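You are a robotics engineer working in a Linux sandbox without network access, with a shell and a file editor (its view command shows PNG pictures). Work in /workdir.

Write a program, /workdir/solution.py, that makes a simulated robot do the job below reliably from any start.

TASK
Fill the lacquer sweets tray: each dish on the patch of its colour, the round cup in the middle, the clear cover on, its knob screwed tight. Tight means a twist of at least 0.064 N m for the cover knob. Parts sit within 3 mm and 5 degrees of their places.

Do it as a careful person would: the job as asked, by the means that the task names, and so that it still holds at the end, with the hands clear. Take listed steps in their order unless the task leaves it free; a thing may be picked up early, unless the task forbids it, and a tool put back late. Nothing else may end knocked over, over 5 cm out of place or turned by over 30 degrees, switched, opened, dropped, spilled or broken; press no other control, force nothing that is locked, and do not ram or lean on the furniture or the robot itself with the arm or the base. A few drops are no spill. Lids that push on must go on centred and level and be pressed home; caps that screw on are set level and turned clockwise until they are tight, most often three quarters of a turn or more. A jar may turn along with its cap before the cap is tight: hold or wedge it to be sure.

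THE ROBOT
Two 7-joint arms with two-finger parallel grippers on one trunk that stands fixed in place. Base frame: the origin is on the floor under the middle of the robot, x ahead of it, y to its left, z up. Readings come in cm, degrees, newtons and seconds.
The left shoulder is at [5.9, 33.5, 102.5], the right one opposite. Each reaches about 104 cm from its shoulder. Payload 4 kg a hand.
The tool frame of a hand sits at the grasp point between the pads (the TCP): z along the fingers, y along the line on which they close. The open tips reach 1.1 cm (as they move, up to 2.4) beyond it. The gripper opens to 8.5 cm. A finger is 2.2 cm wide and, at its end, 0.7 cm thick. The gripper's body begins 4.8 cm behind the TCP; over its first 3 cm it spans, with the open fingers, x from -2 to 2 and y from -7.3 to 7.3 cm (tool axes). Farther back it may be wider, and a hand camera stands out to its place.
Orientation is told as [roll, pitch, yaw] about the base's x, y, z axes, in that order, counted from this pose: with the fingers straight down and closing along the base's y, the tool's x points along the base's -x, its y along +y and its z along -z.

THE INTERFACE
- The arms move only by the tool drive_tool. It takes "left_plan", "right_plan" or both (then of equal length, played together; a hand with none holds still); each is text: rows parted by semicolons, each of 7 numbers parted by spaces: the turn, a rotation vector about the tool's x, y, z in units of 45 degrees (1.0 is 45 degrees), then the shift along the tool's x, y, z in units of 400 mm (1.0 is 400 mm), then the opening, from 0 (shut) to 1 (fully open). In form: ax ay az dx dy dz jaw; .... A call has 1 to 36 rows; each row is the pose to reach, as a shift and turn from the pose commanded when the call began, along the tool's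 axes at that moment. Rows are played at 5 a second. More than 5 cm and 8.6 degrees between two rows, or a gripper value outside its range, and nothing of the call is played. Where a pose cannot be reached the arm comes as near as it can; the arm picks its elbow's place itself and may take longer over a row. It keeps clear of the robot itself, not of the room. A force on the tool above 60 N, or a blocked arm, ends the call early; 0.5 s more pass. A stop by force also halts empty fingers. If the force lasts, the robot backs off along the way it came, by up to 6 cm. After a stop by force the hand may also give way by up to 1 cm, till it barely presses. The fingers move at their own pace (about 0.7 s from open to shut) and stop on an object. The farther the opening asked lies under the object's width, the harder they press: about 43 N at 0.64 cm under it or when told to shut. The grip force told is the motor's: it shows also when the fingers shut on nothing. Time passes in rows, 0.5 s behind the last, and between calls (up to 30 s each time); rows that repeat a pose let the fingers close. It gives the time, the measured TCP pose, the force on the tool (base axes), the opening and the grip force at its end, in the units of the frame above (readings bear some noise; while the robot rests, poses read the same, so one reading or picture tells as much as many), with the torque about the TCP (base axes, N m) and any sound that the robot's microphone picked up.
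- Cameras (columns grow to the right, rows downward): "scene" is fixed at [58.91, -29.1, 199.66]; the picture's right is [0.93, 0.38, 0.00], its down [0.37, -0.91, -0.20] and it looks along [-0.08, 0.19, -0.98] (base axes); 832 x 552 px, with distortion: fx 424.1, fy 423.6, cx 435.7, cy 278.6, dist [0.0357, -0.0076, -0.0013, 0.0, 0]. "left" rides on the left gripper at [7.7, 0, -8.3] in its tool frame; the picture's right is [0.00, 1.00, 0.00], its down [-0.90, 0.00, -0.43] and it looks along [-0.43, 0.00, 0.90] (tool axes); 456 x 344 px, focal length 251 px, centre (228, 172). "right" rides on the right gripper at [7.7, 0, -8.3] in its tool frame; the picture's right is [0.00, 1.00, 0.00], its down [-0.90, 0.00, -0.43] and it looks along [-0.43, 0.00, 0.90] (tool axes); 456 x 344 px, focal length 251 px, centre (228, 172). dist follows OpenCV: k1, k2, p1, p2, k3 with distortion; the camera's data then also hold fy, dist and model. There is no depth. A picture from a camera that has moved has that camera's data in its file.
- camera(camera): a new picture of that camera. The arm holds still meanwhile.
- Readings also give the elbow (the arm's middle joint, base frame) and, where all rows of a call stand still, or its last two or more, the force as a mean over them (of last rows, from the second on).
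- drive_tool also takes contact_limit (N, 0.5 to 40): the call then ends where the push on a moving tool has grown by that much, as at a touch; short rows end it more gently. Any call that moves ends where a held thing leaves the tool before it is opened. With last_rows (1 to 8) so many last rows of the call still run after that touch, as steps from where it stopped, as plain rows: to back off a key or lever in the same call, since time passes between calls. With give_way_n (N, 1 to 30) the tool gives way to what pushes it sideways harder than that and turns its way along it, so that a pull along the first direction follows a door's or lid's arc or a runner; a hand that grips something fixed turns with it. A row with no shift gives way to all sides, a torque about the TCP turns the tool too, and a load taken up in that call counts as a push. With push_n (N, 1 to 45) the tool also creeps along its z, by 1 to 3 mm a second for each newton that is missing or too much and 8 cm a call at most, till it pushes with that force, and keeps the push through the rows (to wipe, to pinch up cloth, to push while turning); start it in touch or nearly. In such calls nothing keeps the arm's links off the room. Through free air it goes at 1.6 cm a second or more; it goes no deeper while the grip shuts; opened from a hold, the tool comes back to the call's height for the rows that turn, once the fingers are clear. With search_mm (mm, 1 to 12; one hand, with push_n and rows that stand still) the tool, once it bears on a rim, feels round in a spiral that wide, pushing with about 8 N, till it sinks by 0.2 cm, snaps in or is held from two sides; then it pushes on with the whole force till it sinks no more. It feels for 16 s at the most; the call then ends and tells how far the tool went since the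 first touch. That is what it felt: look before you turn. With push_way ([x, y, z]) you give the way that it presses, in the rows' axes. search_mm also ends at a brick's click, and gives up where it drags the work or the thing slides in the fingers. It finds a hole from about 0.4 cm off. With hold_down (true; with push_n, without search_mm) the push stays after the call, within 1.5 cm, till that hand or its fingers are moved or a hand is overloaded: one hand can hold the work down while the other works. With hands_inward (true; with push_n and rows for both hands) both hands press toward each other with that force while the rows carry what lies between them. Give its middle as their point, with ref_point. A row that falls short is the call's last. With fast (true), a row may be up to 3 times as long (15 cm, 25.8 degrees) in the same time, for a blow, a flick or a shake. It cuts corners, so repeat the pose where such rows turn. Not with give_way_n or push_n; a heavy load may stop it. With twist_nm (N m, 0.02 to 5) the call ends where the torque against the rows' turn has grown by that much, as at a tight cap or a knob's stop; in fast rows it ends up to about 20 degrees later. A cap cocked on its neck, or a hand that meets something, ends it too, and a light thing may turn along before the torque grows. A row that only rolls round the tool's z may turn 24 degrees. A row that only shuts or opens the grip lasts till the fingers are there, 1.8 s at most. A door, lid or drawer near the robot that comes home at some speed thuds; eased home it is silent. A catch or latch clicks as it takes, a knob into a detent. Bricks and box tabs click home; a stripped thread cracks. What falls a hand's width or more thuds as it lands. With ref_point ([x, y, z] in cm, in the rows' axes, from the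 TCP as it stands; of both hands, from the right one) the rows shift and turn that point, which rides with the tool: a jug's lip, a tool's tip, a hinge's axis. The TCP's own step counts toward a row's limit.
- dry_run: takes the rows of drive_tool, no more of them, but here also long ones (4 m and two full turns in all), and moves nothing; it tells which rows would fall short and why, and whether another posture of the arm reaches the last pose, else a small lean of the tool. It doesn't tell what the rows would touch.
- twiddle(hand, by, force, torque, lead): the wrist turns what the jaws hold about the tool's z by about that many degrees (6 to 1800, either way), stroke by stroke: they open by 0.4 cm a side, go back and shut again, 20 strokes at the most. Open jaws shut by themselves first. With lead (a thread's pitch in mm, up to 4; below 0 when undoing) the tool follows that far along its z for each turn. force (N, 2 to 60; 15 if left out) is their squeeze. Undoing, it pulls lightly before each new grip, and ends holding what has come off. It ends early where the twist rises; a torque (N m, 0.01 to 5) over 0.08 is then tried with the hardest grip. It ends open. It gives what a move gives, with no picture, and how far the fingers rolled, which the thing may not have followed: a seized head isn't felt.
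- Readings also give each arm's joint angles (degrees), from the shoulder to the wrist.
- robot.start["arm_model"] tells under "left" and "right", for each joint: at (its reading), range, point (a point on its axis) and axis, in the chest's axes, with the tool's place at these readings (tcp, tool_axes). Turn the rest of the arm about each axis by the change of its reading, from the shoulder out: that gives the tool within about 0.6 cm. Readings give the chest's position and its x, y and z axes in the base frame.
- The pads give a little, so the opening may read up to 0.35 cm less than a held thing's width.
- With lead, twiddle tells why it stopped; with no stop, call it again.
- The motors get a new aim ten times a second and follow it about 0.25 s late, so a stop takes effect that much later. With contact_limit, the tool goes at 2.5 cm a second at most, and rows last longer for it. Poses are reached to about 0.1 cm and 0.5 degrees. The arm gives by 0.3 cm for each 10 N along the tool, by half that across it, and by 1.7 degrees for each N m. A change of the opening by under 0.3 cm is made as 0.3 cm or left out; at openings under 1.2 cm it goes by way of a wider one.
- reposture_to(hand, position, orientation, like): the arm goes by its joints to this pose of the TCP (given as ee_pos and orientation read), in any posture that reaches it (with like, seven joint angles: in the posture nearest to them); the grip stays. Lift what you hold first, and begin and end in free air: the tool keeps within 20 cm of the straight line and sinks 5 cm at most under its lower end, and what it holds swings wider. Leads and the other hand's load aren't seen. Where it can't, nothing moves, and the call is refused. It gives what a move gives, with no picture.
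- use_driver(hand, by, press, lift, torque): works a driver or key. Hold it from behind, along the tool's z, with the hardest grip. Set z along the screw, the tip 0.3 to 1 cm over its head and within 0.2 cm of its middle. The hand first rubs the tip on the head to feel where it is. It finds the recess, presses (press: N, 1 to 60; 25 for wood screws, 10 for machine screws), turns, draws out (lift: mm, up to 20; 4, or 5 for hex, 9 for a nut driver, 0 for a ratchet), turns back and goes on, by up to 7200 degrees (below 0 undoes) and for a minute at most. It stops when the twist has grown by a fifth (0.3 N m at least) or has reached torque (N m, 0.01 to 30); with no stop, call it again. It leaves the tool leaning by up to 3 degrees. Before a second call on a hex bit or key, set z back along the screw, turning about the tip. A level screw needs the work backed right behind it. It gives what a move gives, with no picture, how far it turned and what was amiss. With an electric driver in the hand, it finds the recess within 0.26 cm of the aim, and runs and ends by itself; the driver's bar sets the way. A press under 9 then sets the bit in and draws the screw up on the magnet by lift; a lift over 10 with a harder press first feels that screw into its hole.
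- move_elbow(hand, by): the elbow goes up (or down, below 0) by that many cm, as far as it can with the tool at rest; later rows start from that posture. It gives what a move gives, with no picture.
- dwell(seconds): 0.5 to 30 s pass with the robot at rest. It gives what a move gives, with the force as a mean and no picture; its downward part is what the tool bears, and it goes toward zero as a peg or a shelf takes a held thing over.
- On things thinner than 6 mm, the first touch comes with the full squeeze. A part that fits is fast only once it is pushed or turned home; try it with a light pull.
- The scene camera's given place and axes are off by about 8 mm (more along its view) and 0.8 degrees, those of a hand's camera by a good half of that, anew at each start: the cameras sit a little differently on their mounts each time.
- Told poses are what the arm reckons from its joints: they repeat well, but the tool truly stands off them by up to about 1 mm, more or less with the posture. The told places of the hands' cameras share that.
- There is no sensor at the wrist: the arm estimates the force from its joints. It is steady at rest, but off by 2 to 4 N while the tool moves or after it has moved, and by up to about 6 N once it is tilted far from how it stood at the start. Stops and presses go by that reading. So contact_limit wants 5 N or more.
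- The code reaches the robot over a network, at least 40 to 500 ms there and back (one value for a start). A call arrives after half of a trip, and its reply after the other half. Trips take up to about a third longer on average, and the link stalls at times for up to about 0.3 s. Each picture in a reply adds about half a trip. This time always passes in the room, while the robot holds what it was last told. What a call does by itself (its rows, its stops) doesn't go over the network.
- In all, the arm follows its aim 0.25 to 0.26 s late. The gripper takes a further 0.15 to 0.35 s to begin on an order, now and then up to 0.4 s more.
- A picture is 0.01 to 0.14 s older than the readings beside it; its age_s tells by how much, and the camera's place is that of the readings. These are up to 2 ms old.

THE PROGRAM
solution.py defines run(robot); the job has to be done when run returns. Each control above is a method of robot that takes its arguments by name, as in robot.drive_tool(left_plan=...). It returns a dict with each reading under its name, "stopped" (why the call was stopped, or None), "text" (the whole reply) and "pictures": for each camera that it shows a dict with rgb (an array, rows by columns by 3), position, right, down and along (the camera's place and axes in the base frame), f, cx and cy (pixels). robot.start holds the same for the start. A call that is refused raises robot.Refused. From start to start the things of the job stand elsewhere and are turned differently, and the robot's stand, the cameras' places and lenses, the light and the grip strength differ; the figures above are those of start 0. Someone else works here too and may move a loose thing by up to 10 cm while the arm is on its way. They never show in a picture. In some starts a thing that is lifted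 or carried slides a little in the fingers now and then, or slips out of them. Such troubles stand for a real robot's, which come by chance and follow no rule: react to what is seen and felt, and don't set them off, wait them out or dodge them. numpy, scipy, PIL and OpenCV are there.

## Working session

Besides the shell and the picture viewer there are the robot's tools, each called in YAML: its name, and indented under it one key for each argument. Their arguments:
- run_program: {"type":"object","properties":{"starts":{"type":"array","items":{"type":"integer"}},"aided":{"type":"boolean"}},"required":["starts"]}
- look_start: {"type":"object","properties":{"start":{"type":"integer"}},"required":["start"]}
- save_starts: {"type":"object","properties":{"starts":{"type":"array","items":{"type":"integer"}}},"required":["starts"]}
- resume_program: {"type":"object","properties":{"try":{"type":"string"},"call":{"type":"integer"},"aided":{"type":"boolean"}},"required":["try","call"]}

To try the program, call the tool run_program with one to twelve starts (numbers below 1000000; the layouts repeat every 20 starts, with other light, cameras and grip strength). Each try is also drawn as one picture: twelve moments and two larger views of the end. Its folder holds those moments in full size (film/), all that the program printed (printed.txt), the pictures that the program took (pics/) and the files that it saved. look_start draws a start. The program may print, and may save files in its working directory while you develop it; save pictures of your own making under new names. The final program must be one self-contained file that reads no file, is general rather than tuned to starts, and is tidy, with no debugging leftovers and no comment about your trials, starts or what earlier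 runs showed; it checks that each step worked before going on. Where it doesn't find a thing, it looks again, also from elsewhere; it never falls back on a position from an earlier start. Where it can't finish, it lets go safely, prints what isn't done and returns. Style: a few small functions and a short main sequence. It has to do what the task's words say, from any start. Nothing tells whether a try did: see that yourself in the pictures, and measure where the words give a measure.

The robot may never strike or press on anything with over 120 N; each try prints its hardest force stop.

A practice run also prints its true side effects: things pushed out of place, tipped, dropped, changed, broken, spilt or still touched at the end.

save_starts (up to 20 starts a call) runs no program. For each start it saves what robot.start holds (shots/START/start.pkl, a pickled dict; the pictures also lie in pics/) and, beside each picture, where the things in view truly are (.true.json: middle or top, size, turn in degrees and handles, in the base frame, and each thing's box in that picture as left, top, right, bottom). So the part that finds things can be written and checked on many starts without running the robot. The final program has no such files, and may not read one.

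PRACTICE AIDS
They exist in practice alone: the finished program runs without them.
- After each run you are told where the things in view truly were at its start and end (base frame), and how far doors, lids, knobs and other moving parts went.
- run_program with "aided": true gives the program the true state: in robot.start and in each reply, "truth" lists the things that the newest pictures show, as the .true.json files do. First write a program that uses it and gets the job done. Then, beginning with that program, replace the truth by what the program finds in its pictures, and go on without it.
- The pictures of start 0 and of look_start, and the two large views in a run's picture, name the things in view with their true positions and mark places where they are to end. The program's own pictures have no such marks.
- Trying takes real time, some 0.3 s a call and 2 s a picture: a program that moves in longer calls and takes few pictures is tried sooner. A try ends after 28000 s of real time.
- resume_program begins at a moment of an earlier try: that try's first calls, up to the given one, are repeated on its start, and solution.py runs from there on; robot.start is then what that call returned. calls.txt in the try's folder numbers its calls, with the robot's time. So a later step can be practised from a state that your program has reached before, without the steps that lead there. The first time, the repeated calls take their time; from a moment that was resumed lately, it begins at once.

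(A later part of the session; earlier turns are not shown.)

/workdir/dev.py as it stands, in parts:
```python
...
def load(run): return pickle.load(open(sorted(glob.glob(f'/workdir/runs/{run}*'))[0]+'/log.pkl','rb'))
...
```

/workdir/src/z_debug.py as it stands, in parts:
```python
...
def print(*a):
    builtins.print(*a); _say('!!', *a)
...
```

View /workdir/runs/037_start43/film.png

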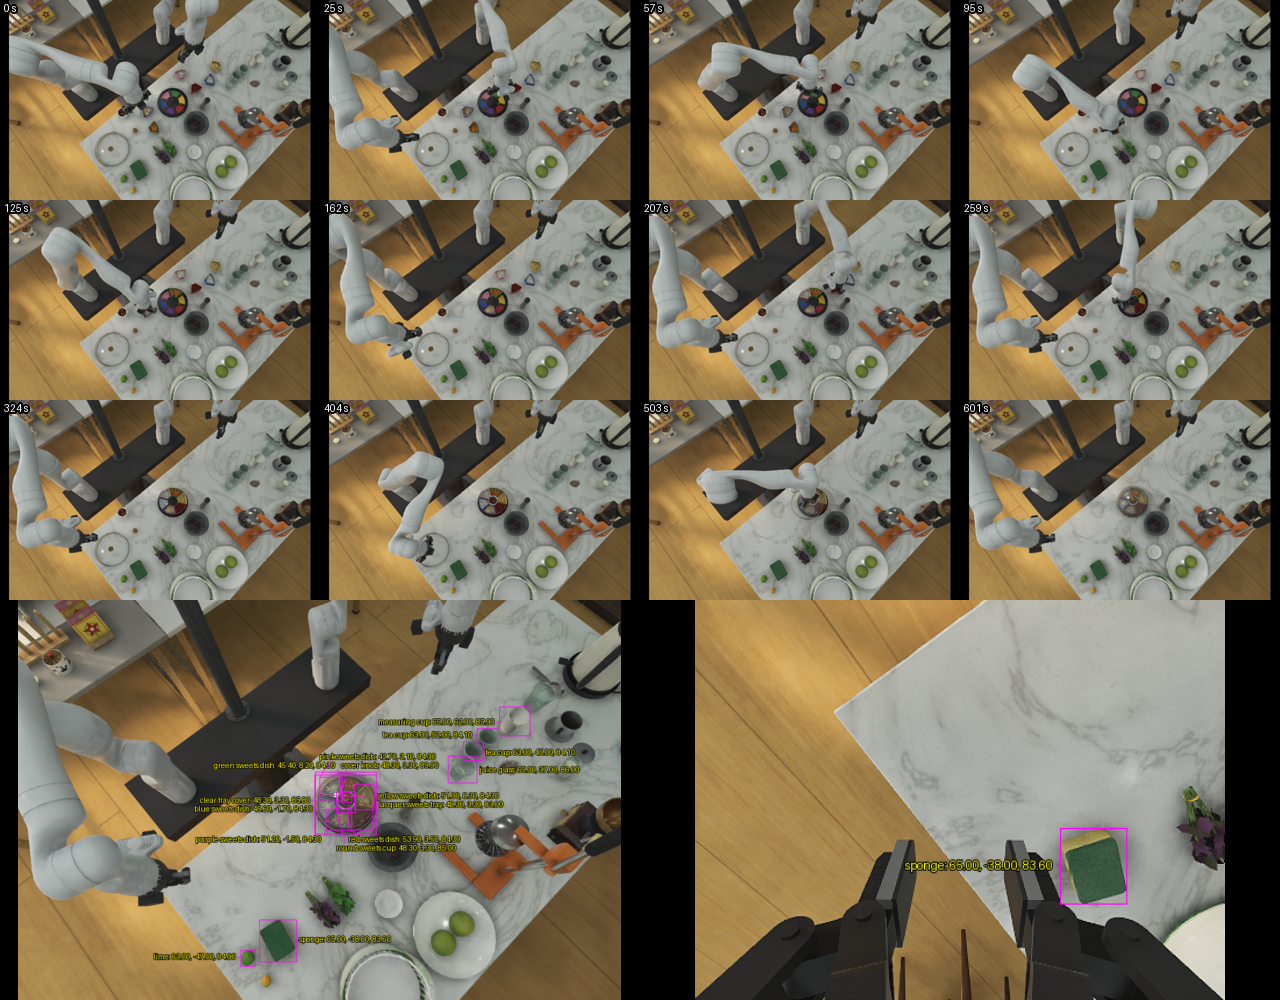

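```bash
cd /workdir && awk '/> pick  left cover/,/> review/' runs/037_start43/debug.txt | cut -c1-220 | head -40
```

```text
> pick  left cover
  24 t515.7 r n20 (40.09,-44.07,107.96 y-32.0 t0.4) w15 j [-50, 9, -37, 92, 5, 81, 160] jaw 4.0 0.1 F[0.8, -0.1, -1.3] Tz 0.07   
  25 t516.5 r n1 (40.09,-44.03,107.95 y-32.0 t0.4) w15 j [-50, 9, -37, 92, 5, 81, 160] jaw 4.0 0.1 F[1.0, -0.1, -1.5] Tz 0.05   
  26 t521.1 l n20 (47.09,-0.45,97.44 y-24.5 t0.3) w15 j [42, 33, 4, 74, -2, 73, 167] jaw 4.59 0.1 F[-2.4, 1.1, 0.9] Tz 0.06   
  27 t522.3 l n3 (47.17,-0.42,97.44 y-15.2 t0.3) w24 j [43, 33, 6, 74, -3, 73, 159] jaw 4.64 0.0 F[1.2, -0.9, 1.9] Tz 0.01   
  28 LOOK left
     search cover0 (47.66,1.28,84.72 y0.2 t16.9) 0.68
  29 t523.4 l n1 (47.16,-0.57,97.42 y-14.7 t0.4) w25 j [43, 33, 6, 75, -3, 72, 158] jaw 4.59 0.0 F[1.5, 0.1, 1.4] Tz 0.04   
  30 t527.0 l n15 (47.21,-0.53,92.95 y-14.7 t0.4) w25 j [42, 35, 5, 79, -4, 66, 159] jaw 4.59 0.0 F[-0.3, 0.7, 1.1] Tz 0.12 {'contact_limit': 7}  
  31 t528.2 l n1 (47.22,-0.54,92.97 y-14.8 t0.4) w25 j [42, 35, 5, 79, -4, 66, 159] jaw 3.08 23.5 F[-0.6, 0.0, 1.7] Tz 0.06   
  32 t529.1 l n1 (47.22,-0.55,94.45 y-14.7 t0.4) w25 j [42, 34, 5, 78, -3, 68, 158] jaw 3.08 23.7 F[-0.1, 0.6, -1.3] Tz -0.07   
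> set_aside  left
  33 t530.3 l n2 (47.23,-0.55,97.06 y-14.7 t0.2) w25 j [43, 34, 6, 74, -4, 73, 158] jaw 3.08 23.6 F[-1.6, 0.8, -1.1] Tz 0.0   
  34 t533.3 l n12 (41.53,-20.87,97.03 y-32.1 t0.1) w25 j [57, 52, 1, 39, -1, 89, 156] jaw 3.08 23.8 F[2.5, 1.1, -0.2] Tz -0.06   
  35 t535.0 l n2 (41.57,-20.88,94.17 y-32.1 t0.1) w25 j [57, 52, 1, 43, -1, 84, 156] jaw 3.08 22.7 F[-1.2, -0.6, 0.1] Tz 0.08 {'contact_limit': 10}  
  36 LOOK left
     hold (-0.05,1.93,-8.24 y15.0 t17.3) -> (-0.03,2.15,-8.34 y15.0 t16.8) [-0.45  0.23 -0.  ]
> lower left
  37 t536.1 l n1 (40.83,-20.85,94.21 y-32.2 t0.2) w25 j [57, 51, 1, 45, 0, 84, 155] jaw 3.08 24.1 F[-0.3, -0.3, -0.1] Tz 0.08   
  38 t540.0 l n20 (40.90,-20.88,92.95 y-32.0 t0.4) w25 j [58, 51, 2, 47, -2, 81, 156] jaw 3.08 23.2 F[-0.9, 0.8, -0.9] Tz -0.04 {'contact_limit': 6} stopped in row 16 (left hand): the force on the tool changed by as much
   < lower 2.596821732947575
> let_go left
  39 t541.2 l n1 (40.93,-20.85,92.96 y-32.0 t0.4) w25 j [58, 52, 2, 46, -2, 82, 156] jaw 4.13 0.1 F[-1.5, -0.7, 1.9] Tz 0.02   
  40 t542.5 l n3 (40.90,-20.83,97.97 y-32.0 t0.4) w25 j [57, 51, 2, 39, -2, 90, 156] jaw 4.13 0.0 F[-0.7, 0.4, 1.5] Tz 0.04   
> review  blue dish purple dish pink dish red dish green dish yellow dish cup
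```

run_program:
  starts: [44,45,47,49,50,52,53,54]

```text
start 44: the program ran to its end; ended at 908 s after 454 calls; force stops 0; side effects: none; picture: runs/038_start44/film.png
truly, at the start (base frame, cm): lacquer sweets tray middle [60.7, 12.6, 83.0], turned -89.0 degrees; red sweets dish middle [68.0, 28.5, 83.5], turned -2.0 degrees; yellow sweets dish middle [54.4, 44.2, 83.5], turned 65.0 degrees; green sweets dish middle [69.2, -3.5, 83.5], turned 180.0 degrees; pink sweets dish middle [55.5, 29.5, 83.5], turned 33.0 degrees; blue sweets dish middle [68.8, 41.5, 83.5], turned 131.0 degrees; purple sweets dish middle [54.0, -5.1, 83.5], turned -111.0 degrees; round sweets cup middle [66.9, -12.0, 84.2], turned 136.0 degrees; clear tray cover middle [57.6, -35.0, 85.0], turned 131.0 degrees; cover knob middle [58.2, -14.7, 83.5], turned -75.0 degrees; pestle middle [78.0, 25.0, 90.0], turned -90.0 degrees; juice glass middle [80.0, 47.0, 86.0], turned -82.0 degrees; stone mortar middle [83.0, 13.0, 86.3], turned -90.0 degrees
truly, at the end (base frame, cm): lacquer sweets tray middle [60.8, 12.5, 83.0], turned -89.0 degrees; red sweets dish middle [66.5, 12.6, 84.3], turned -89.0 degrees; yellow sweets dish middle [63.5, 17.6, 84.3], turned -28.0 degrees; green sweets dish middle [57.9, 17.4, 84.3], turned 31.0 degrees; pink sweets dish middle [55.1, 12.4, 84.3], turned 92.0 degrees; blue sweets dish middle [58.1, 7.5, 84.3], turned 152.0 degrees; purple sweets dish middle [63.8, 7.7, 84.3], turned -149.0 degrees; round sweets cup middle [60.8, 12.5, 85.0], turned 164.0 degrees; clear tray cover middle [60.9, 12.5, 85.8], turned 173.0 degrees; cover knob middle [60.9, 12.5, 89.6], turned -60.0 degrees
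truly, parts that move: citrus press ram slides from 0 (shut) to 70 (open) mm: 0 at the start, 0 to 0 on the way, 0 at the end
Trouble: the pink dish does not go down on its seat
Trouble: the cover slipped out of the fingers
Trouble: the cover slipped out of the fingers
Done: the tray is filled and covered, and the knob bore a twist of 0.24 N m.

start 45: the program ran to its end; ended at 739 s after 313 calls; force stops 0; side effects: none; picture: runs/038_start45/film.png
truly, at the start (base frame, cm): lacquer sweets tray middle [57.9, 1.5, 83.0], turned -88.0 degrees; red sweets dish middle [62.3, 19.5, 83.5], turned 46.0 degrees; yellow sweets dish middle [53.4, 38.5, 83.5], turned 50.0 degrees; green sweets dish middle [69.6, -18.5, 83.5], turned -94.0 degrees; pink sweets dish middle [49.9, 18.3, 83.5], turned -5.0 degrees; blue sweets dish middle [72.0, 29.8, 83.5], turned 90.0 degrees; purple sweets dish middle [58.7, -16.4, 83.5], turned 159.0 degrees; round sweets cup middle [60.4, -25.7, 84.2], turned -73.0 degrees; clear tray cover middle [55.5, -42.8, 85.0], turned -159.0 degrees; cover knob middle [52.9, -25.4, 83.5], turned 178.0 degrees; pestle middle [78.0, 15.0, 90.0], turned -90.0 degrees
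truly, at the end (base frame, cm): lacquer sweets tray middle [58.1, 1.5, 83.0], turned -89.0 degrees; red sweets dish middle [63.8, 1.6, 84.3], turned -89.0 degrees; yellow sweets dish middle [60.7, 6.6, 84.3], turned -28.0 degrees; green sweets dish middle [55.1, 6.4, 84.3], turned 31.0 degrees; pink sweets dish middle [52.4, 1.4, 84.3], turned 92.0 degrees; blue sweets dish middle [55.3, -3.5, 84.3], turned 152.0 degrees; purple sweets dish middle [61.0, -3.3, 84.3], turned -148.0 degrees; round sweets cup middle [58.1, 1.5, 85.0], turned -47.0 degrees; clear tray cover middle [58.2, 1.4, 85.8], turned -124.0 degrees; cover knob middle [58.2, 1.4, 89.6], turned -167.0 degrees
Done: the tray is filled and covered, and the knob bore a twist of 0.32 N m.

start 47: the program ran to its end; ended at 639 s after 305 calls; force stops 0; side effects: none; picture: runs/038_start47/film.png
truly, at the start (base frame, cm): lacquer sweets tray middle [55.9, 4.1, 83.0], turned -1.0 degrees; red sweets dish middle [61.7, 25.7, 83.5], turned -75.0 degrees; yellow sweets dish middle [51.4, 36.0, 83.5], turned -79.0 degrees; green sweets dish middle [68.5, -12.2, 83.5], turned 94.0 degrees; pink sweets dish middle [51.0, 22.2, 83.5], turned -42.0 degrees; blue sweets dish middle [62.5, 39.0, 83.5], turned -152.0 degrees; purple sweets dish middle [54.3, -14.2, 83.5], turned 137.0 degrees; round sweets cup middle [65.6, -21.9, 84.2], turned -177.0 degrees; clear tray cover middle [61.2, -40.9, 85.0], turned -85.0 degrees; cover knob middle [57.3, -25.8, 83.5], turned -164.0 degrees; pestle middle [78.0, 15.0, 90.0], turned -90.0 degrees
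truly, at the end (base frame, cm): lacquer sweets tray middle [56.2, 4.1, 83.0], turned -1.0 degrees; red sweets dish middle [56.2, 9.8, 84.3], turned -1.0 degrees; yellow sweets dish middle [51.3, 7.0, 84.3], turned 59.0 degrees; green sweets dish middle [51.3, 1.4, 84.3], turned 119.0 degrees; pink sweets dish middle [56.1, -1.7, 84.3], turned 179.0 degrees; blue sweets dish middle [61.1, 1.1, 84.3], turned -121.0 degrees; purple sweets dish middle [61.2, 6.8, 84.3], turned -61.0 degrees; round sweets cup middle [56.3, 4.1, 85.0], turned -160.0 degrees; clear tray cover middle [56.4, 4.0, 85.8], turned -42.0 degrees; cover knob middle [56.4, 4.0, 89.6], turned -94.0 degrees; lime middle [78.0, -47.0, 84.0], turned -80.0 degrees
truly, parts that move: herb spinner crank turns from 0 (shut) to 360 (open) degrees: -0 at the start, -0 to -0 on the way, -0 at the end
Done: the tray is filled and covered, and the knob bore a twist of 0.31 N m.

start 49: the program ran to its end; ended at 1753 s after 730 calls; force stops 0; side effects: kumquat was pushed out of place; picture: runs/038_start49/film.png
truly, at the start (base frame, cm): lacquer sweets tray middle [48.3, -2.3, 83.0], turned -85.0 degrees; red sweets dish middle [53.6, 19.0, 83.5], turned -104.0 degrees; yellow sweets dish middle [35.7, 30.6, 83.5], turned 123.0 degrees; green sweets dish middle [50.3, -19.6, 83.5], turned -70.0 degrees; pink sweets dish middle [37.3, 18.0, 83.5], turned -52.0 degrees; blue sweets dish middle [47.3, 31.4, 83.5], turned -62.0 degrees; purple sweets dish middle [40.0, -28.1, 83.5], turned -91.0 degrees; round sweets cup middle [50.7, -29.2, 84.2], turned -5.0 degrees; clear tray cover middle [46.3, -47.9, 85.0], turned 162.0 degrees; cover knob middle [32.8, -23.5, 83.5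], turned -150.0 degrees; sponge middle [65.0, -43.0, 83.6]; perilla bunch middle [67.2, -28.5, 83.6], turned -90.0 degrees; mint bunch middle [67.2, -22.0, 83.6], turned -90.0 degrees; pestle middle [63.0, 10.0, 90.0], turned -90.0 degrees; lime middle [63.0, -52.0, 84.0], turned -80.0 degrees; kumquat middle [71.0, -52.0, 83.4], turned -93.0 degrees
truly, at the end (base frame, cm): lacquer sweets tray middle [48.3, -2.3, 83.0], turned -85.0 degrees; red sweets dish middle [54.0, -1.8, 84.3], turned -85.0 degrees; yellow sweets dish middle [50.7, 2.9, 84.3], turned -25.0 degrees; green sweets dish middle [45.1, 2.4, 84.3], turned 35.0 degrees; pink sweets dish middle [42.7, -2.8, 84.3], turned 95.0 degrees; blue sweets dish middle [46.0, -7.5, 84.3], turned 155.0 degrees; purple sweets dish middle [51.6, -7.0, 84.3], turned -145.0 degrees; round sweets cup middle [48.4, -2.3, 85.0], turned 26.0 degrees; clear tray cover middle [43.5, -56.9, 85.0], turned 164.0 degrees; cover knob middle [43.5, -56.9, 89.4], turned -171.0 degrees; tea cup middle [63.0, 47.0, 84.1], turned -98.0 degrees; tea cup middle [63.0, 40.0, 84.1], turned -86.0 degrees; lime middle [63.0, -52.0, 84.0], turned -80.0 degrees; sponge middle [65.0, -43.0, 83.6]; juice glass middle [65.0, 32.0, 86.0], turned -82.0 degrees; measuring cup middle [65.0, 57.0, 85.9], turned -101.0 degrees
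truly, parts that move: herb spinner crank turns from 0 (shut) to 360 (open) degrees: -0 at the start, -0 to -0 on the way, -0 at the end
Trouble: the knob slipped out of the fingers
Trouble: the fingers did not get round the knob
Trouble: the fingers did not get round the knob
Trouble: the fingers did not get round the knob
Trouble: the fingers did not get round the knob
Not done, gave up on the knob. Not in place: cover. The knob is not known to be tight.

start 50: the program ran to its end; ended at 695 s after 289 calls; force stops 0; side effects: none; picture: runs/038_start50/film.png
truly, at the start (base frame, cm): lacquer sweets tray middle [44.6, 13.6, 83.0], turned -87.0 degrees; red sweets dish middle [52.5, 31.1, 83.5], turned -4.0 degrees; yellow sweets dish middle [38.3, 49.0, 83.5], turned 70.0 degrees; green sweets dish middle [54.4, -2.4, 83.5], turned 177.0 degrees; pink sweets dish middle [41.3, 31.7, 83.5], turned 152.0 degrees; blue sweets dish middle [51.9, 46.5, 83.5], turned 92.0 degrees; purple sweets dish middle [36.3, -2.4, 83.5], turned 176.0 degrees; round sweets cup middle [48.2, -13.5, 84.2], turned -106.0 degrees; clear tray cover middle [45.5, -31.5, 85.0], turned -11.0 degrees; cover knob middle [35.1, -14.1, 83.5], turned 145.0 degrees; mint bunch middle [67.2, -7.0, 83.6], turned -90.0 degrees; perilla bunch middle [67.2, -13.5, 83.6], turned -90.0 degrees; pestle middle [63.0, 25.0, 90.0], turned -90.0 degrees; juice glass middle [65.0, 47.0, 86.0], turned -82.0 degrees; sponge middle [65.0, -28.0, 83.6]; tea cup middle [63.0, 55.0, 84.1], turned -86.0 degrees
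truly, at the end (base frame, cm): lacquer sweets tray middle [44.6, 13.6, 83.0], turned -87.0 degrees; red sweets dish middle [50.4, 13.8, 84.3], turned -88.0 degrees; yellow sweets dish middle [47.2, 18.6, 84.3], turned -27.0 degrees; green sweets dish middle [41.6, 18.3, 84.3], turned 32.0 degrees; pink sweets dish middle [38.9, 13.4, 84.3], turned 92.0 degrees; blue sweets dish middle [42.1, 8.5, 84.3], turned 152.0 degrees; purple sweets dish middle [47.7, 8.8, 84.3], turned -148.0 degrees; round sweets cup middle [44.7, 13.7, 85.0], turned -91.0 degrees; clear tray cover middle [44.6, 13.6, 85.8], turned 33.0 degrees; cover knob middle [44.6, 13.6, 89.6], turned 153.0 degrees; juice glass middle [65.0, 47.0, 86.0], turned -82.0 degrees; lime middle [63.0, -37.0, 84.0], turned -80.0 degrees; tea cup middle [63.0, 55.0, 84.1], turned -86.0 degrees; pestle middle [63.0, 25.0, 90.0], turned -90.0 degrees; tea cup middle [63.0, 62.0, 84.1], turned -98.0 degrees; sponge middle [65.0, -28.0, 83.6]
Done: the tray is filled and covered, and the knob bore a twist of 0.14 N m.

start 52: the program ran to its end; ended at 765 s after 320 calls; force stops 0; side effects: none; picture: runs/038_start52/film.png
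truly, at the start (base frame, cm): lacquer sweets tray middle [45.8, 3.0, 83.0], turned -89.0 degrees; red sweets dish middle [49.8, 21.8, 83.5], turned 134.0 degrees; yellow sweets dish middle [48.7, 43.1, 83.5], turned -21.0 degrees; green sweets dish middle [45.4, -16.0, 83.5], turned -120.0 degrees; pink sweets dish middle [36.8, 21.1, 83.5], turned 0.0 degrees; blue sweets dish middle [43.2, 32.5, 83.5], turned 1.0 degrees; purple sweets dish middle [34.4, -14.6, 83.5], turned -58.0 degrees; round sweets cup middle [50.5, -25.5, 84.2], turned -90.0 degrees; clear tray cover middle [44.6, -42.3, 85.0], turned 73.0 degrees; cover knob middle [34.2, -23.9, 83.5], turned 90.0 degrees; pestle middle [63.0, 15.0, 90.0], turned -90.0 degrees; juice glass middle [65.0, 37.0, 86.0], turned -82.0 degrees; tea cup middle [63.0, 45.0, 84.1], turned -86.0 degrees; tea cup middle [63.0, 52.0, 84.1], turned -98.0 degrees; mint bunch middle [67.2, -17.0, 83.6], turned -90.0 degrees; stone mortar middle [68.0, 3.0, 86.3], turned -90.0 degrees
truly, at the end (base frame, cm): lacquer sweets tray middle [45.8, 3.0, 83.0], turned -89.0 degrees; red sweets dish middle [51.5, 3.0, 84.3], turned -89.0 degrees; yellow sweets dish middle [48.6, 7.9, 84.3], turned -29.0 degrees; green sweets dish middle [42.9, 7.9, 84.3], turned 31.0 degrees; pink sweets dish middle [40.2, 2.9, 84.3], turned 91.0 degrees; blue sweets dish middle [43.1, -2.0, 84.3], turned 151.0 degrees; purple sweets dish middle [48.7, -1.9, 84.3], turned -149.0 degrees; round sweets cup middle [45.9, 3.0, 85.0], turned -68.0 degrees; clear tray cover middle [46.0, 2.9, 85.8], turned 108.0 degrees; cover knob middle [46.0, 2.9, 89.6], turned 80.0 degrees; tea cup middle [63.0, 45.0, 84.1], turned -86.0 degrees; lime middle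 [63.0, -47.0, 84.0], turned -80.0 degrees; tea cup middle [63.0, 52.0, 84.1], turned -98.0 degrees; juice glass middle [65.0, 37.0, 86.0], turned -82.0 degrees; sponge middle [65.0, -38.0, 83.6]; measuring cup middle [65.0, 62.0, 85.9], turned -101.0 degrees
truly, parts that move: citrus press ram slides from 0 (shut) to 70 (open) mm: 0 at the start, 0 to 0 on the way, 0 at the end
Trouble: the blue dish slipped out of the fingers
Done: the tray is filled and covered, and the knob bore a twist of 0.36 N m.

start 53: the program ran to its end; ended at 714 s after 328 calls; force stops 0; side effects: none; picture: runs/038_start53/film.png
truly, at the start (base frame, cm): lacquer sweets tray middle [58.6, 3.1, 83.0], turned -91.0 degrees; red sweets dish middle [68.3, 25.8, 83.5], turned 102.0 degrees; yellow sweets dish middle [52.9, 45.4, 83.5], turned -58.0 degrees; green sweets dish middle [64.5, -13.7, 83.5], turned 23.0 degrees; pink sweets dish middle [57.4, 23.2, 83.5], turned -65.0 degrees; blue sweets dish middle [68.3, 43.8, 83.5], turned 22.0 degrees; purple sweets dish middle [52.4, -12.5, 83.5], turned 166.0 degrees; round sweets cup middle [57.8, -25.9, 84.2], turned 111.0 degrees; clear tray cover middle [57.7, -42.2, 85.0], turned -90.0 degrees; cover knob middle [50.4, -22.8, 83.5], turned 157.0 degrees
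truly, at the end (base frame, cm): lacquer sweets tray middle [58.9, 3.0, 83.0], turned -92.0 degrees; red sweets dish middle [64.6, 2.8, 84.3], turned -92.0 degrees; yellow sweets dish middle [61.9, 7.8, 84.3], turned -32.0 degrees; green sweets dish middle [56.2, 8.0, 84.3], turned 28.0 degrees; pink sweets dish middle [53.4, 3.2, 84.3], turned 88.0 degrees; blue sweets dish middle [55.9, -1.9, 84.3], turned 149.0 degrees; purple sweets dish middle [61.6, -2.0, 84.3], turned -152.0 degrees; round sweets cup middle [58.9, 2.9, 85.0], turned 132.0 degrees; clear tray cover middle [59.0, 3.0, 85.8], turned -57.0 degrees; cover knob middle [59.0, 3.0, 89.6], turned -114.0 degrees; lime middle [78.0, -47.0, 84.0], turned -80.0 degrees
Trouble: the cup slipped out of the fingers
Trouble: the cup slipped out of the fingers
Trouble: the cup slipped out of the fingers
Done: the tray is filled and covered, and the knob bore a twist of 0.46 N m.

start 54: the program ran to its end; ended at 42 s after 13 calls; force stops 0; side effects: none; picture: runs/038_start54/film.png
truly, at the start (base frame, cm): lacquer sweets tray middle [45.0, 8.0, 83.0], turned -90.0 degrees; red sweets dish middle [44.7, 29.3, 83.5], turned -119.0 degrees; yellow sweets dish middle [34.6, 37.1, 83.5], turned 74.0 degrees; green sweets dish middle [48.3, -8.6, 83.5], turned -78.0 degrees; pink sweets dish middle [33.5, 24.0, 83.5], turned -60.0 degrees; blue sweets dish middle [43.6, 46.5, 83.5], turned -3.0 degrees; purple sweets dish middle [38.2, -8.6, 83.5], turned -1.0 degrees; round sweets cup middle [44.7, -20.6, 84.2], turned -92.0 degrees; clear tray cover middle [45.9, -37.4, 85.0], turned 159.0 degrees; cover knob middle [38.0, -18.3, 83.5], turned 113.0 degrees; pestle middle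 [63.0, 20.0, 90.0], turned -90.0 degrees; juice glass middle [65.0, 42.0, 86.0], turned -82.0 degrees; tea cup middle [63.0, 50.0, 84.1], turned -86.0 degrees; mint bunch middle [67.2, -12.0, 83.6], turned -90.0 degrees; perilla bunch middle [67.2, -18.5, 83.6], turned -90.0 degrees; sponge middle [65.0, -33.0, 83.6]
truly, at the end (base frame, cm): lacquer sweets tray middle [45.0, 8.0, 83.0], turned -90.0 degrees; red sweets dish middle [44.7, 29.3, 83.5], turned -119.0 degrees; yellow sweets dish middle [34.6, 37.1, 83.5], turned 74.0 degrees; green sweets dish middle [48.3, -8.6, 83.5], turned -78.0 degrees; pink sweets dish middle [33.5, 24.0, 83.5], turned -60.0 degrees; blue sweets dish middle [43.6, 46.5, 83.5], turned -3.0 degrees; purple sweets dish middle [38.2, -8.6, 83.5], turned -1.0 degrees; round sweets cup middle [44.7, -20.6, 84.2], turned -92.0 degrees; clear tray cover middle [45.9, -37.4, 85.0], turned 159.0 degrees; cover knob middle [38.0, -18.3, 83.5], turned 113.0 degrees; lime middle [63.0, -42.0, 84.0], turned -80.0 degrees; juice glass middle [65.0, 42.0, 86.0], turned -82.0 degrees; tea cup middle [63.0, 50.0, 84.1], turned -86.0 degrees; tea cup middle [63.0, 57.0, 84.1], turned -98.0 degrees; sponge middle [65.0, -33.0, 83.6]; pestle middle [63.0, 20.0, 90.0], turned -90.0 degrees
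Not done, the left hand did not get through. Not in place: red dish, yellow dish, green dish, pink dish, blue dish, purple dish, cup, cover. The knob is not known to be tight.
```

```bash
cd /workdir && cut -c1-260 runs/038_start54/debug.txt | head -50; cat runs/038_start54/calls.txt | cut -c1-200 | head -20
```

```text
     search tray0 (44.59,7.78,82.00 y-0.1 t0.0) 0.53
> calibrate  left
  1 t5.4 r n16 (40.03,-43.97,108.00 y-31.9 t0.3) w15 j [-30, 7, -14, 93, 2, 80, 164] jaw 8.53 0.1 F[0.9, 0.2, -0.1] Tz -0.12   
  2 t8.8 l n13 (41.60,12.77,101.00 y-19.5 t0.2) w10 j [158, -47, 85, 96, 47, 90, 124] jaw 8.53 0.1 F[-0.5, 0.1, -0.9] Tz -0.04   
  3 LOOK left
     search tray0 (44.92,8.35,82.00 y-0.1 t0.0) 0.35
     fit tray (44.45,8.69,83.22 y0.0 t0.5) 0.96
  4 t13.6 l n8 (44.90,3.35,93.99 y-27.3 t0.2) w10 j [175, -58, 93, 89, 58, 88, 124] jaw 8.53 0.1 F[-0.3, 1.2, 0.0] Tz 0.0   
  5 LOOK left
     search tray0 (44.99,8.86,82.00 y0.0 t0.0) 0.32
     fit tray (44.53,8.72,83.20 y-0.0 t0.5) 0.91
  6 t19.9 l n18 (40.94,8.88,94.05 y65.3 t0.0) w100 j [167, -41, 106, 101, 42, 71, 42] jaw 8.53 0.0 F[-1.1, 0.5, -0.1] Tz -0.03   
  7 LOOK left
     search tray0 (44.69,7.84,82.00 y-0.0 t0.0) 0.39
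     fit tray (44.24,7.48,83.22 y-0.0 t0.3) 0.96
  8 t26.3 l n18 (44.67,12.84,94.07 y162.8 t0.2) w190 j [169, -32, 125, 99, 29, 64, -35] jaw 8.53 0.1 F[0.4, -1.2, 0.1] Tz -0.02   
  9 LOOK left
     search tray0 (45.16,7.09,82.00 y-0.1 t0.0) 0.28
     fit tray (45.59,7.31,83.23 y0.0 t0.5) 0.92
  10 t30.6 l n9 (45.19,3.69,100.01 y153.6 t0.1) w190 j [175, -54, 90, 82, 54, 94, -52] jaw 8.53 0.0 F[0.1, -0.3, 0.3] Tz 0.03   ['left hand out of reach, approached as far as the arm can: row 7 (row 7: joint 1 at its end (1 is at the shoulder); short by 1.9 cm
!! Not done, the left hand did not get through. Not in place: red dish, yellow dish, green dish, pink dish, blue dish, purple dish, cup, cover. The knob is not known to be tight.
> make_safe 
  11 t35.4 l n20 (39.93,44.06,107.89 y-165.5 t0.1) w176 j [106, -47, 67, 95, 44, 103, -50] jaw 8.53 0.1 F[-0.1, -0.1, -0.1] Tz -0.04   
  12 t40.2 l n20 (39.97,44.05,107.88 y48.3 t0.2) w30 j [106, -48, 67, 95, 44, 103, 96] jaw 8.53 0.0 F[0.3, -0.4, -0.4] Tz -0.03   
  13 t41.6 l n3 (39.98,44.00,107.94 y33.5 t0.2) w15 j [106, -48, 67, 95, 45, 104, 110] jaw 8.53 0.0 F[-0.5, 0.1, 0.0] Tz 0.02   
cpu 8.316476602 calls 13 looks 4
tray (45.16,7.09,82.00 y-0.1 t0.0)
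red dish None
yellow dish None
green dish None
pink dish None
blue dish None
purple dish None
cup None
cover None
knob None
1 5.4 s drive_tool
2 8.8 s drive_tool
3 9.1 s camera
4 13.6 s drive_tool
5 13.8 s camera
6 19.9 s drive_tool
7 20.2 s camera
8 26.3 s drive_tool
9 26.6 s camera
10 30.6 s drive_tool
11 35.4 s drive_tool
12 40.2 s drive_tool
13 41.6 s drive_tool
```

View /workdir/runs/038_start54/film.png

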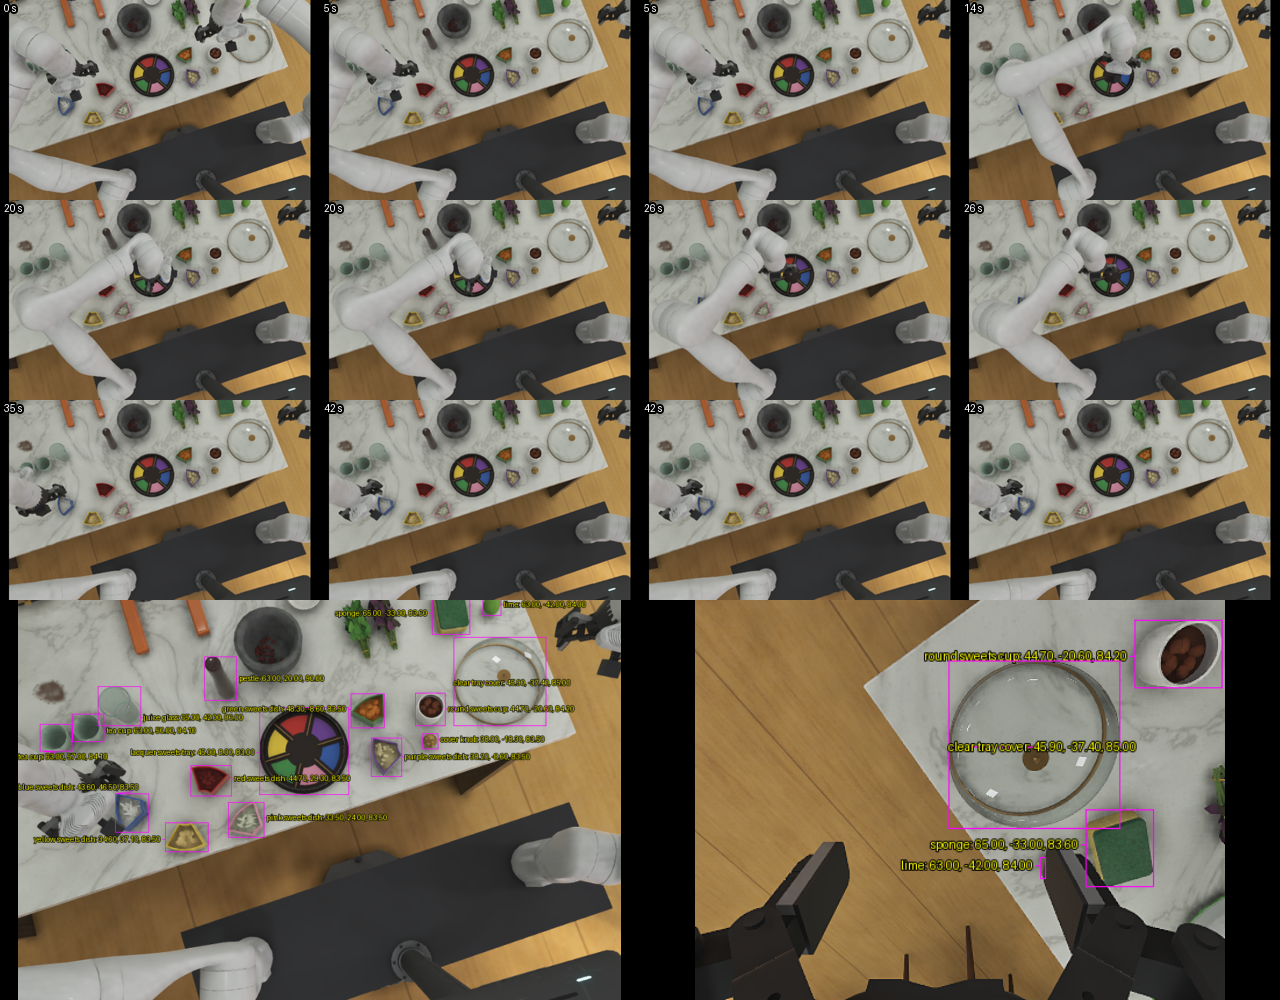

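```bash
cd /workdir && ls shots; python - <<'E'
import pickle,glob,numpy as np
np.set_printoptions(suppress=True,linewidth=200,precision=1)
for d in sorted(glob.glob('shots/*/start.pkl'),key=lambda s:int(s.split('/')[1])):
    s=pickle.load(open(d,'rb'))
    print(d.split('/')[1], np.round(s['left_joint angles']).astype(int), s['left_ee_pos'], s['left_elbow'], '|', np.round(s['right_joint angles']).astype(int), s['right_ee_pos'], s['right_orientation'])
for d in sorted(glob.glob('runs/0[13][98]_*/log.pkl')):
    s=pickle.load(open(d,'rb'))['start']
    print(d.split('/')[1], np.round(s['left_joint angles']).astype(int), s['left_ee_pos'], s['left_elbow'], '|', np.round(s['right_joint angles']).astype(int), s['right_ee_pos'])
print(s['arm_model'])
E
```

```text
0
1
10
11
12
13
14
15
16
17
18
19
2
3
4
5
6
7
8
9
0 [ -7  14 -38  82   9  87 149] [42.3, 18.02, 110.77] [15.69, 34.8, 143.4] | [-18  15 -52  80  11  90 148] [41.61, -19.54, 112.79] [0.0, 0.0, 0.0]
1 [  2   8 -20  88   3  84 158] [40.82, 21.16, 110.02] [12.01, 33.4, 144.09] | [ -2  20 -40  82  12  83 142] [43.72, -14.27, 107.58] [0.0, 0.0, 0.0]
2 [ 13  21 -26  76   9  86 142] [44.76, 10.64, 108.66] [20.39, 30.28, 141.89] | [-27  10 -53  80   8  94 155] [39.93, -22.82, 115.4] [0.0, -0.1, -0.1]
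3 [ -9  14 -39  87   9  82 150] [41.94, 18.72, 108.15] [15.49, 35.09, 143.4] | [ 12  19 -25  69   8  94 144] [44.38, -12.05, 113.52] [0.0, 0.0, 0.0]
4 [ -46   34 -102   90   34   97  125] [38.74, 24.64, 110.8] [21.3, 50.51, 137.6] | [ 13  20 -25  77   8  85 143] [44.61, -11.09, 108.51] [0.0, 0.0, 0.0]
5 [ -1  13 -30  79   7  89 151] [42.38, 17.89, 112.34] [15.18, 33.68, 143.5] | [-28  19 -68  84  18  88 141] [41.43, -20.02, 110.79] [0.0, 0.0, -0.1]
6 [-41  41 -93  85  42  95 132] [46.5, 28.2, 106.86] [25.92, 51.8, 134.4] | [ 40  14  -2  72   0  94 139] [37.13, -6.14, 114.88] [0.0, 0.0, -0.1]
7 [  2  13 -27  76   6  93 151] [42.53, 17.5, 114.13] [15.39, 33.21, 143.51] | [-24  14 -57  80  12  92 148] [41.12, -20.54, 113.77] [0.0, 0.0, 0.0]
8 [ -2  13 -30  89   6  80 152] [42.04, 18.62, 107.09] [15.1, 33.91, 143.59] | [  4  18 -33  73  10  92 144] [43.89, -13.79, 112.75] [0.0, -0.1, 0.0]
9 [  3  17 -30  84   8  82 147] [43.37, 15.34, 107.76] [17.67, 33.01, 142.9] | [118 -28  72  93  26  96 135] [37.46, -26.7, 112.4] [0.0, 0.0, -0.1]
10 [  2   1  -8  85   0  94 169] [37.24, 27.03, 115.79] [6.5, 33.53, 144.61] | [ 42  17  -2  76   1  87 136] [37.49, -2.56, 109.96] [0.0, 0.0, 0.0]
11 [ 14  21 -24  77   9  83 142] [44.87, 9.95, 107.1] [20.8, 29.81, 141.8] | [-23  30 -62  79  27  86 143] [49.46, -22.46, 106.25] [0.1, -0.1, 0.0]
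12 [ -5  16 -38  82  10  86 147] [42.75, 16.9, 109.88] [16.8, 34.6, 143.11] | [  3  18 -34  71  10  94 145] [43.68, -14.38, 114.31] [0.1, 0.0, 0.0]
13 [-11  16 -26  84   7  82 165] [47.03, 27.2, 107.56] [17.1, 35.8, 143.0] | [ 36   8   0  77   0  95 144] [35.96, -11.09, 115.86] [0.0, 0.0, 0.0]
14 [ -4   4 -19  81   1  95 165] [38.62, 24.94, 116.36] [8.63, 33.7, 144.47] | [ -2  18 -39  84  12  82 143] [43.51, -14.96, 107.31] [0.0, 0.0, -0.1]
15 [ -2   9 -26  80   4  92 157] [41.03, 20.7, 114.31] [12.52, 33.8, 144.09] | [-22  18 -59  85  15  86 143] [41.94, -18.95, 109.67] [0.0, 0.0, -0.1]
16 [ -5   7 -26  80   3  93 160] [40.08, 22.55, 115.09] [10.9, 33.99, 144.3] | [-26  30 -64  81  26  85 144] [48.8, -23.84, 105.95] [0.0, 0.0, 0.0]
17 [-17  22 -42  81  15  83 155] [48.47, 24.5, 106.85] [20.49, 38.3, 141.58] | [ 40  13   0  72   0  95 140] [37.07, -6.36, 115.4] [0.0, 0.0, 0.0]
18 [ -6  15 -39  78   9  90 148] [42.51, 17.52, 112.64] [16.19, 34.79, 143.3] | [-26  20 -67  82  18  90 140] [41.73, -19.3, 111.66] [0.0, 0.0, 0.0]
19 [119 -32  81  88  32  96 145] [42.87, 33.33, 111.18] [17.59, 51.8, 138.29] | [ 17  21 -22  67   7  93 143] [44.82, -9.88, 112.82] [0.1, 0.1, -0.3]
018_start24 [  1   5 -15  90   1  85 164] [39.29, 23.94, 110.65] [9.4, 33.51, 144.4] | [ -14   25   30   79  -12   79 -136] [45.71, -59.06, 103.42]
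019_start26 [-12  10 -37  88   6  83 155] [40.88, 21.21, 109.42] [12.81, 35.11, 144.0] | [ 38  12  -2  76   0  92 141] [36.8, -7.89, 114.04]
019_start28 [-10   9 -33  88   5  84 157] [40.39, 21.92, 110.11] [11.81, 34.71, 144.09] | [  0  14 -32  74   7  94 150] [42.57, -17.35, 114.99]
019_start31 [ -6  16 -37  88   9  80 148] [42.49, 17.58, 106.58] [16.7, 34.69, 143.11] | [-47  19 -84  86  19  92 144] [39.11, -24.19, 112.85]
019_start40 [  4   7 -15  79   2  94 161] [40.33, 22.21, 115.7] [10.99, 33.21, 144.3] | [-26  18 -62  88  16  84 143] [41.47, -19.85, 108.48]
019_start42 [ 14  20 -24  69   8  92 143] [44.76, 10.53, 112.46] [20.07, 29.99, 141.99] | [-26  18 -62  88  16  84 143] [41.44, -19.95, 108.41]
019_start43 [ -9  14 -41  78   9  92 150] [42.03, 18.59, 113.65] [15.41, 35.19, 143.51] | [ -4  18 -40  82  12  85 144] [43.28, -15.54, 109.08]
038_start44 [-38  30 -74  85  29  87 144] [46.82, 27.68, 106.54] [21.8, 46.6, 139.01] | [ 11  20 -26  76   9  86 143] [44.57, -11.41, 108.76]
038_start45 [ -3  17 -39  75  10  92 145] [43.16, 15.95, 112.83] [17.7, 34.3, 142.89] | [ 31   7  -4  78   0  95 145] [35.57, -12.36, 116.24]
038_start47 [-10  18 -47  87  13  81 143] [42.8, 16.82, 106.86] [18.42, 36.0, 142.62] | [ 10  19 -27  71   9  92 144] [44.34, -12.22, 112.4]
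038_start49 [ 43  12   4  72  -1  95 141] [36.98, 6.94, 115.48] [13.1, 27.2, 143.48] | [-46  31 -84  83  31  93 145] [45.04, -30.42, 110.05]
038_start50 [  38    8   59   88   -7   88 -159] [41.41, 40.09, 111.85] [11.81, 29.62, 144.01] | [ 18  22 -21  75   8  85 142] [45.03, -9.1, 107.82]
038_start52 [-29  22 -53  87  18  80 155] [46.86, 27.5, 105.59] [19.0, 41.09, 141.7] | [  1  16 -34  79   9  88 146] [43.25, -15.56, 110.89]
038_start53 [-18   7 -39  79   5  95 159] [39.53, 23.51, 116.32] [10.5, 35.2, 144.3] | [-19  17 -56  81  14  89 144] [41.98, -18.74, 111.59]
038_start54 [129 -45  70  86  44 107 129] [44.01, 31.79, 111.29] [25.39, 55.19, 132.49] | [  2  17 -34  74   9  91 146] [43.48, -15.05, 112.88]
{'left': {'at': [129.31, -45.33, 69.88, 85.66, 44.37, 107.28, 129.41], 'range': [[-175.0, 175.0], [-126.0, 126.0], [-175.0, 175.0], [2.0, 145.0], [-175.0, 175.0], [-117.0, 117.0], [-175.0, 175.0]], 'point': [[6.0, 33.0, -12.84], [6.42, 32.66, 0.0], [16.39, 43.83, 14.79], [25.43, 55.22, 30.0], [37.62, 39.65, 36.63], [44.02, 31.82, 39.77], [44.01, 31.81, 23.03]], 'axis': [[0.0, 0.0, -1.0], [0.7738, -0.6335, 0.0], [0.4505, 0.5503, 0.703], [0.6844, 0.2928, -0.6678], [0.6058, -0.738, 0.2972], [0.773, 0.6344, -0.0001], [0.0001, -0.0002, -1.0]], 'slides': [False, False, False, False, False, False, False], 'tcp': [44.01, 31.81, 8.82], 'tool_axes': [[-1.0, 0.0006, -0.0001], [0.0006, 1.0, -0.0002], [0.0001, -0.0002, -1.0]]}, 'right': {'at': [1.91, 16.75, -33.64, 74.37, 9.2, 91.43, 145.78], 'range': [[-175.0, 175.0], [-126.0, 126.0], [-175.0, 175.0], [2.0, 145.0], [-175.0, 175.0], [-117.0, 117.0], [-175.0, 175.0]], 'point': [[6.0, -33.0, -12.84], [6.02, -33.54, 0.0], [12.1, -33.97, 20.15], [17.8, -33.25, 40.39], [34.69, -21.03, 41.05], [43.44, -15.07, 41.34], [43.46, -15.03, 24.59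]], 'axis': [[0.0, 0.0, 1.0], [-0.0334, 0.9994, 0.0], [-0.2881, -0.0096, -0.9576], [-0.558, 0.8143, 0.1597], [-0.8271, -0.5614, -0.0269], [-0.5616, 0.8274, -0.0001], [-0.0017, -0.0011, 1.0]], 'slides': [False, False, False, False, False, False, False], 'tcp': [43.48, -15.02, 10.39], 'tool_axes': [[-1.0, 0.0008, -0.0017], [0.0008, 1.0, 0.0011], [0.0017, 0.0011, -1.0]]}}
```

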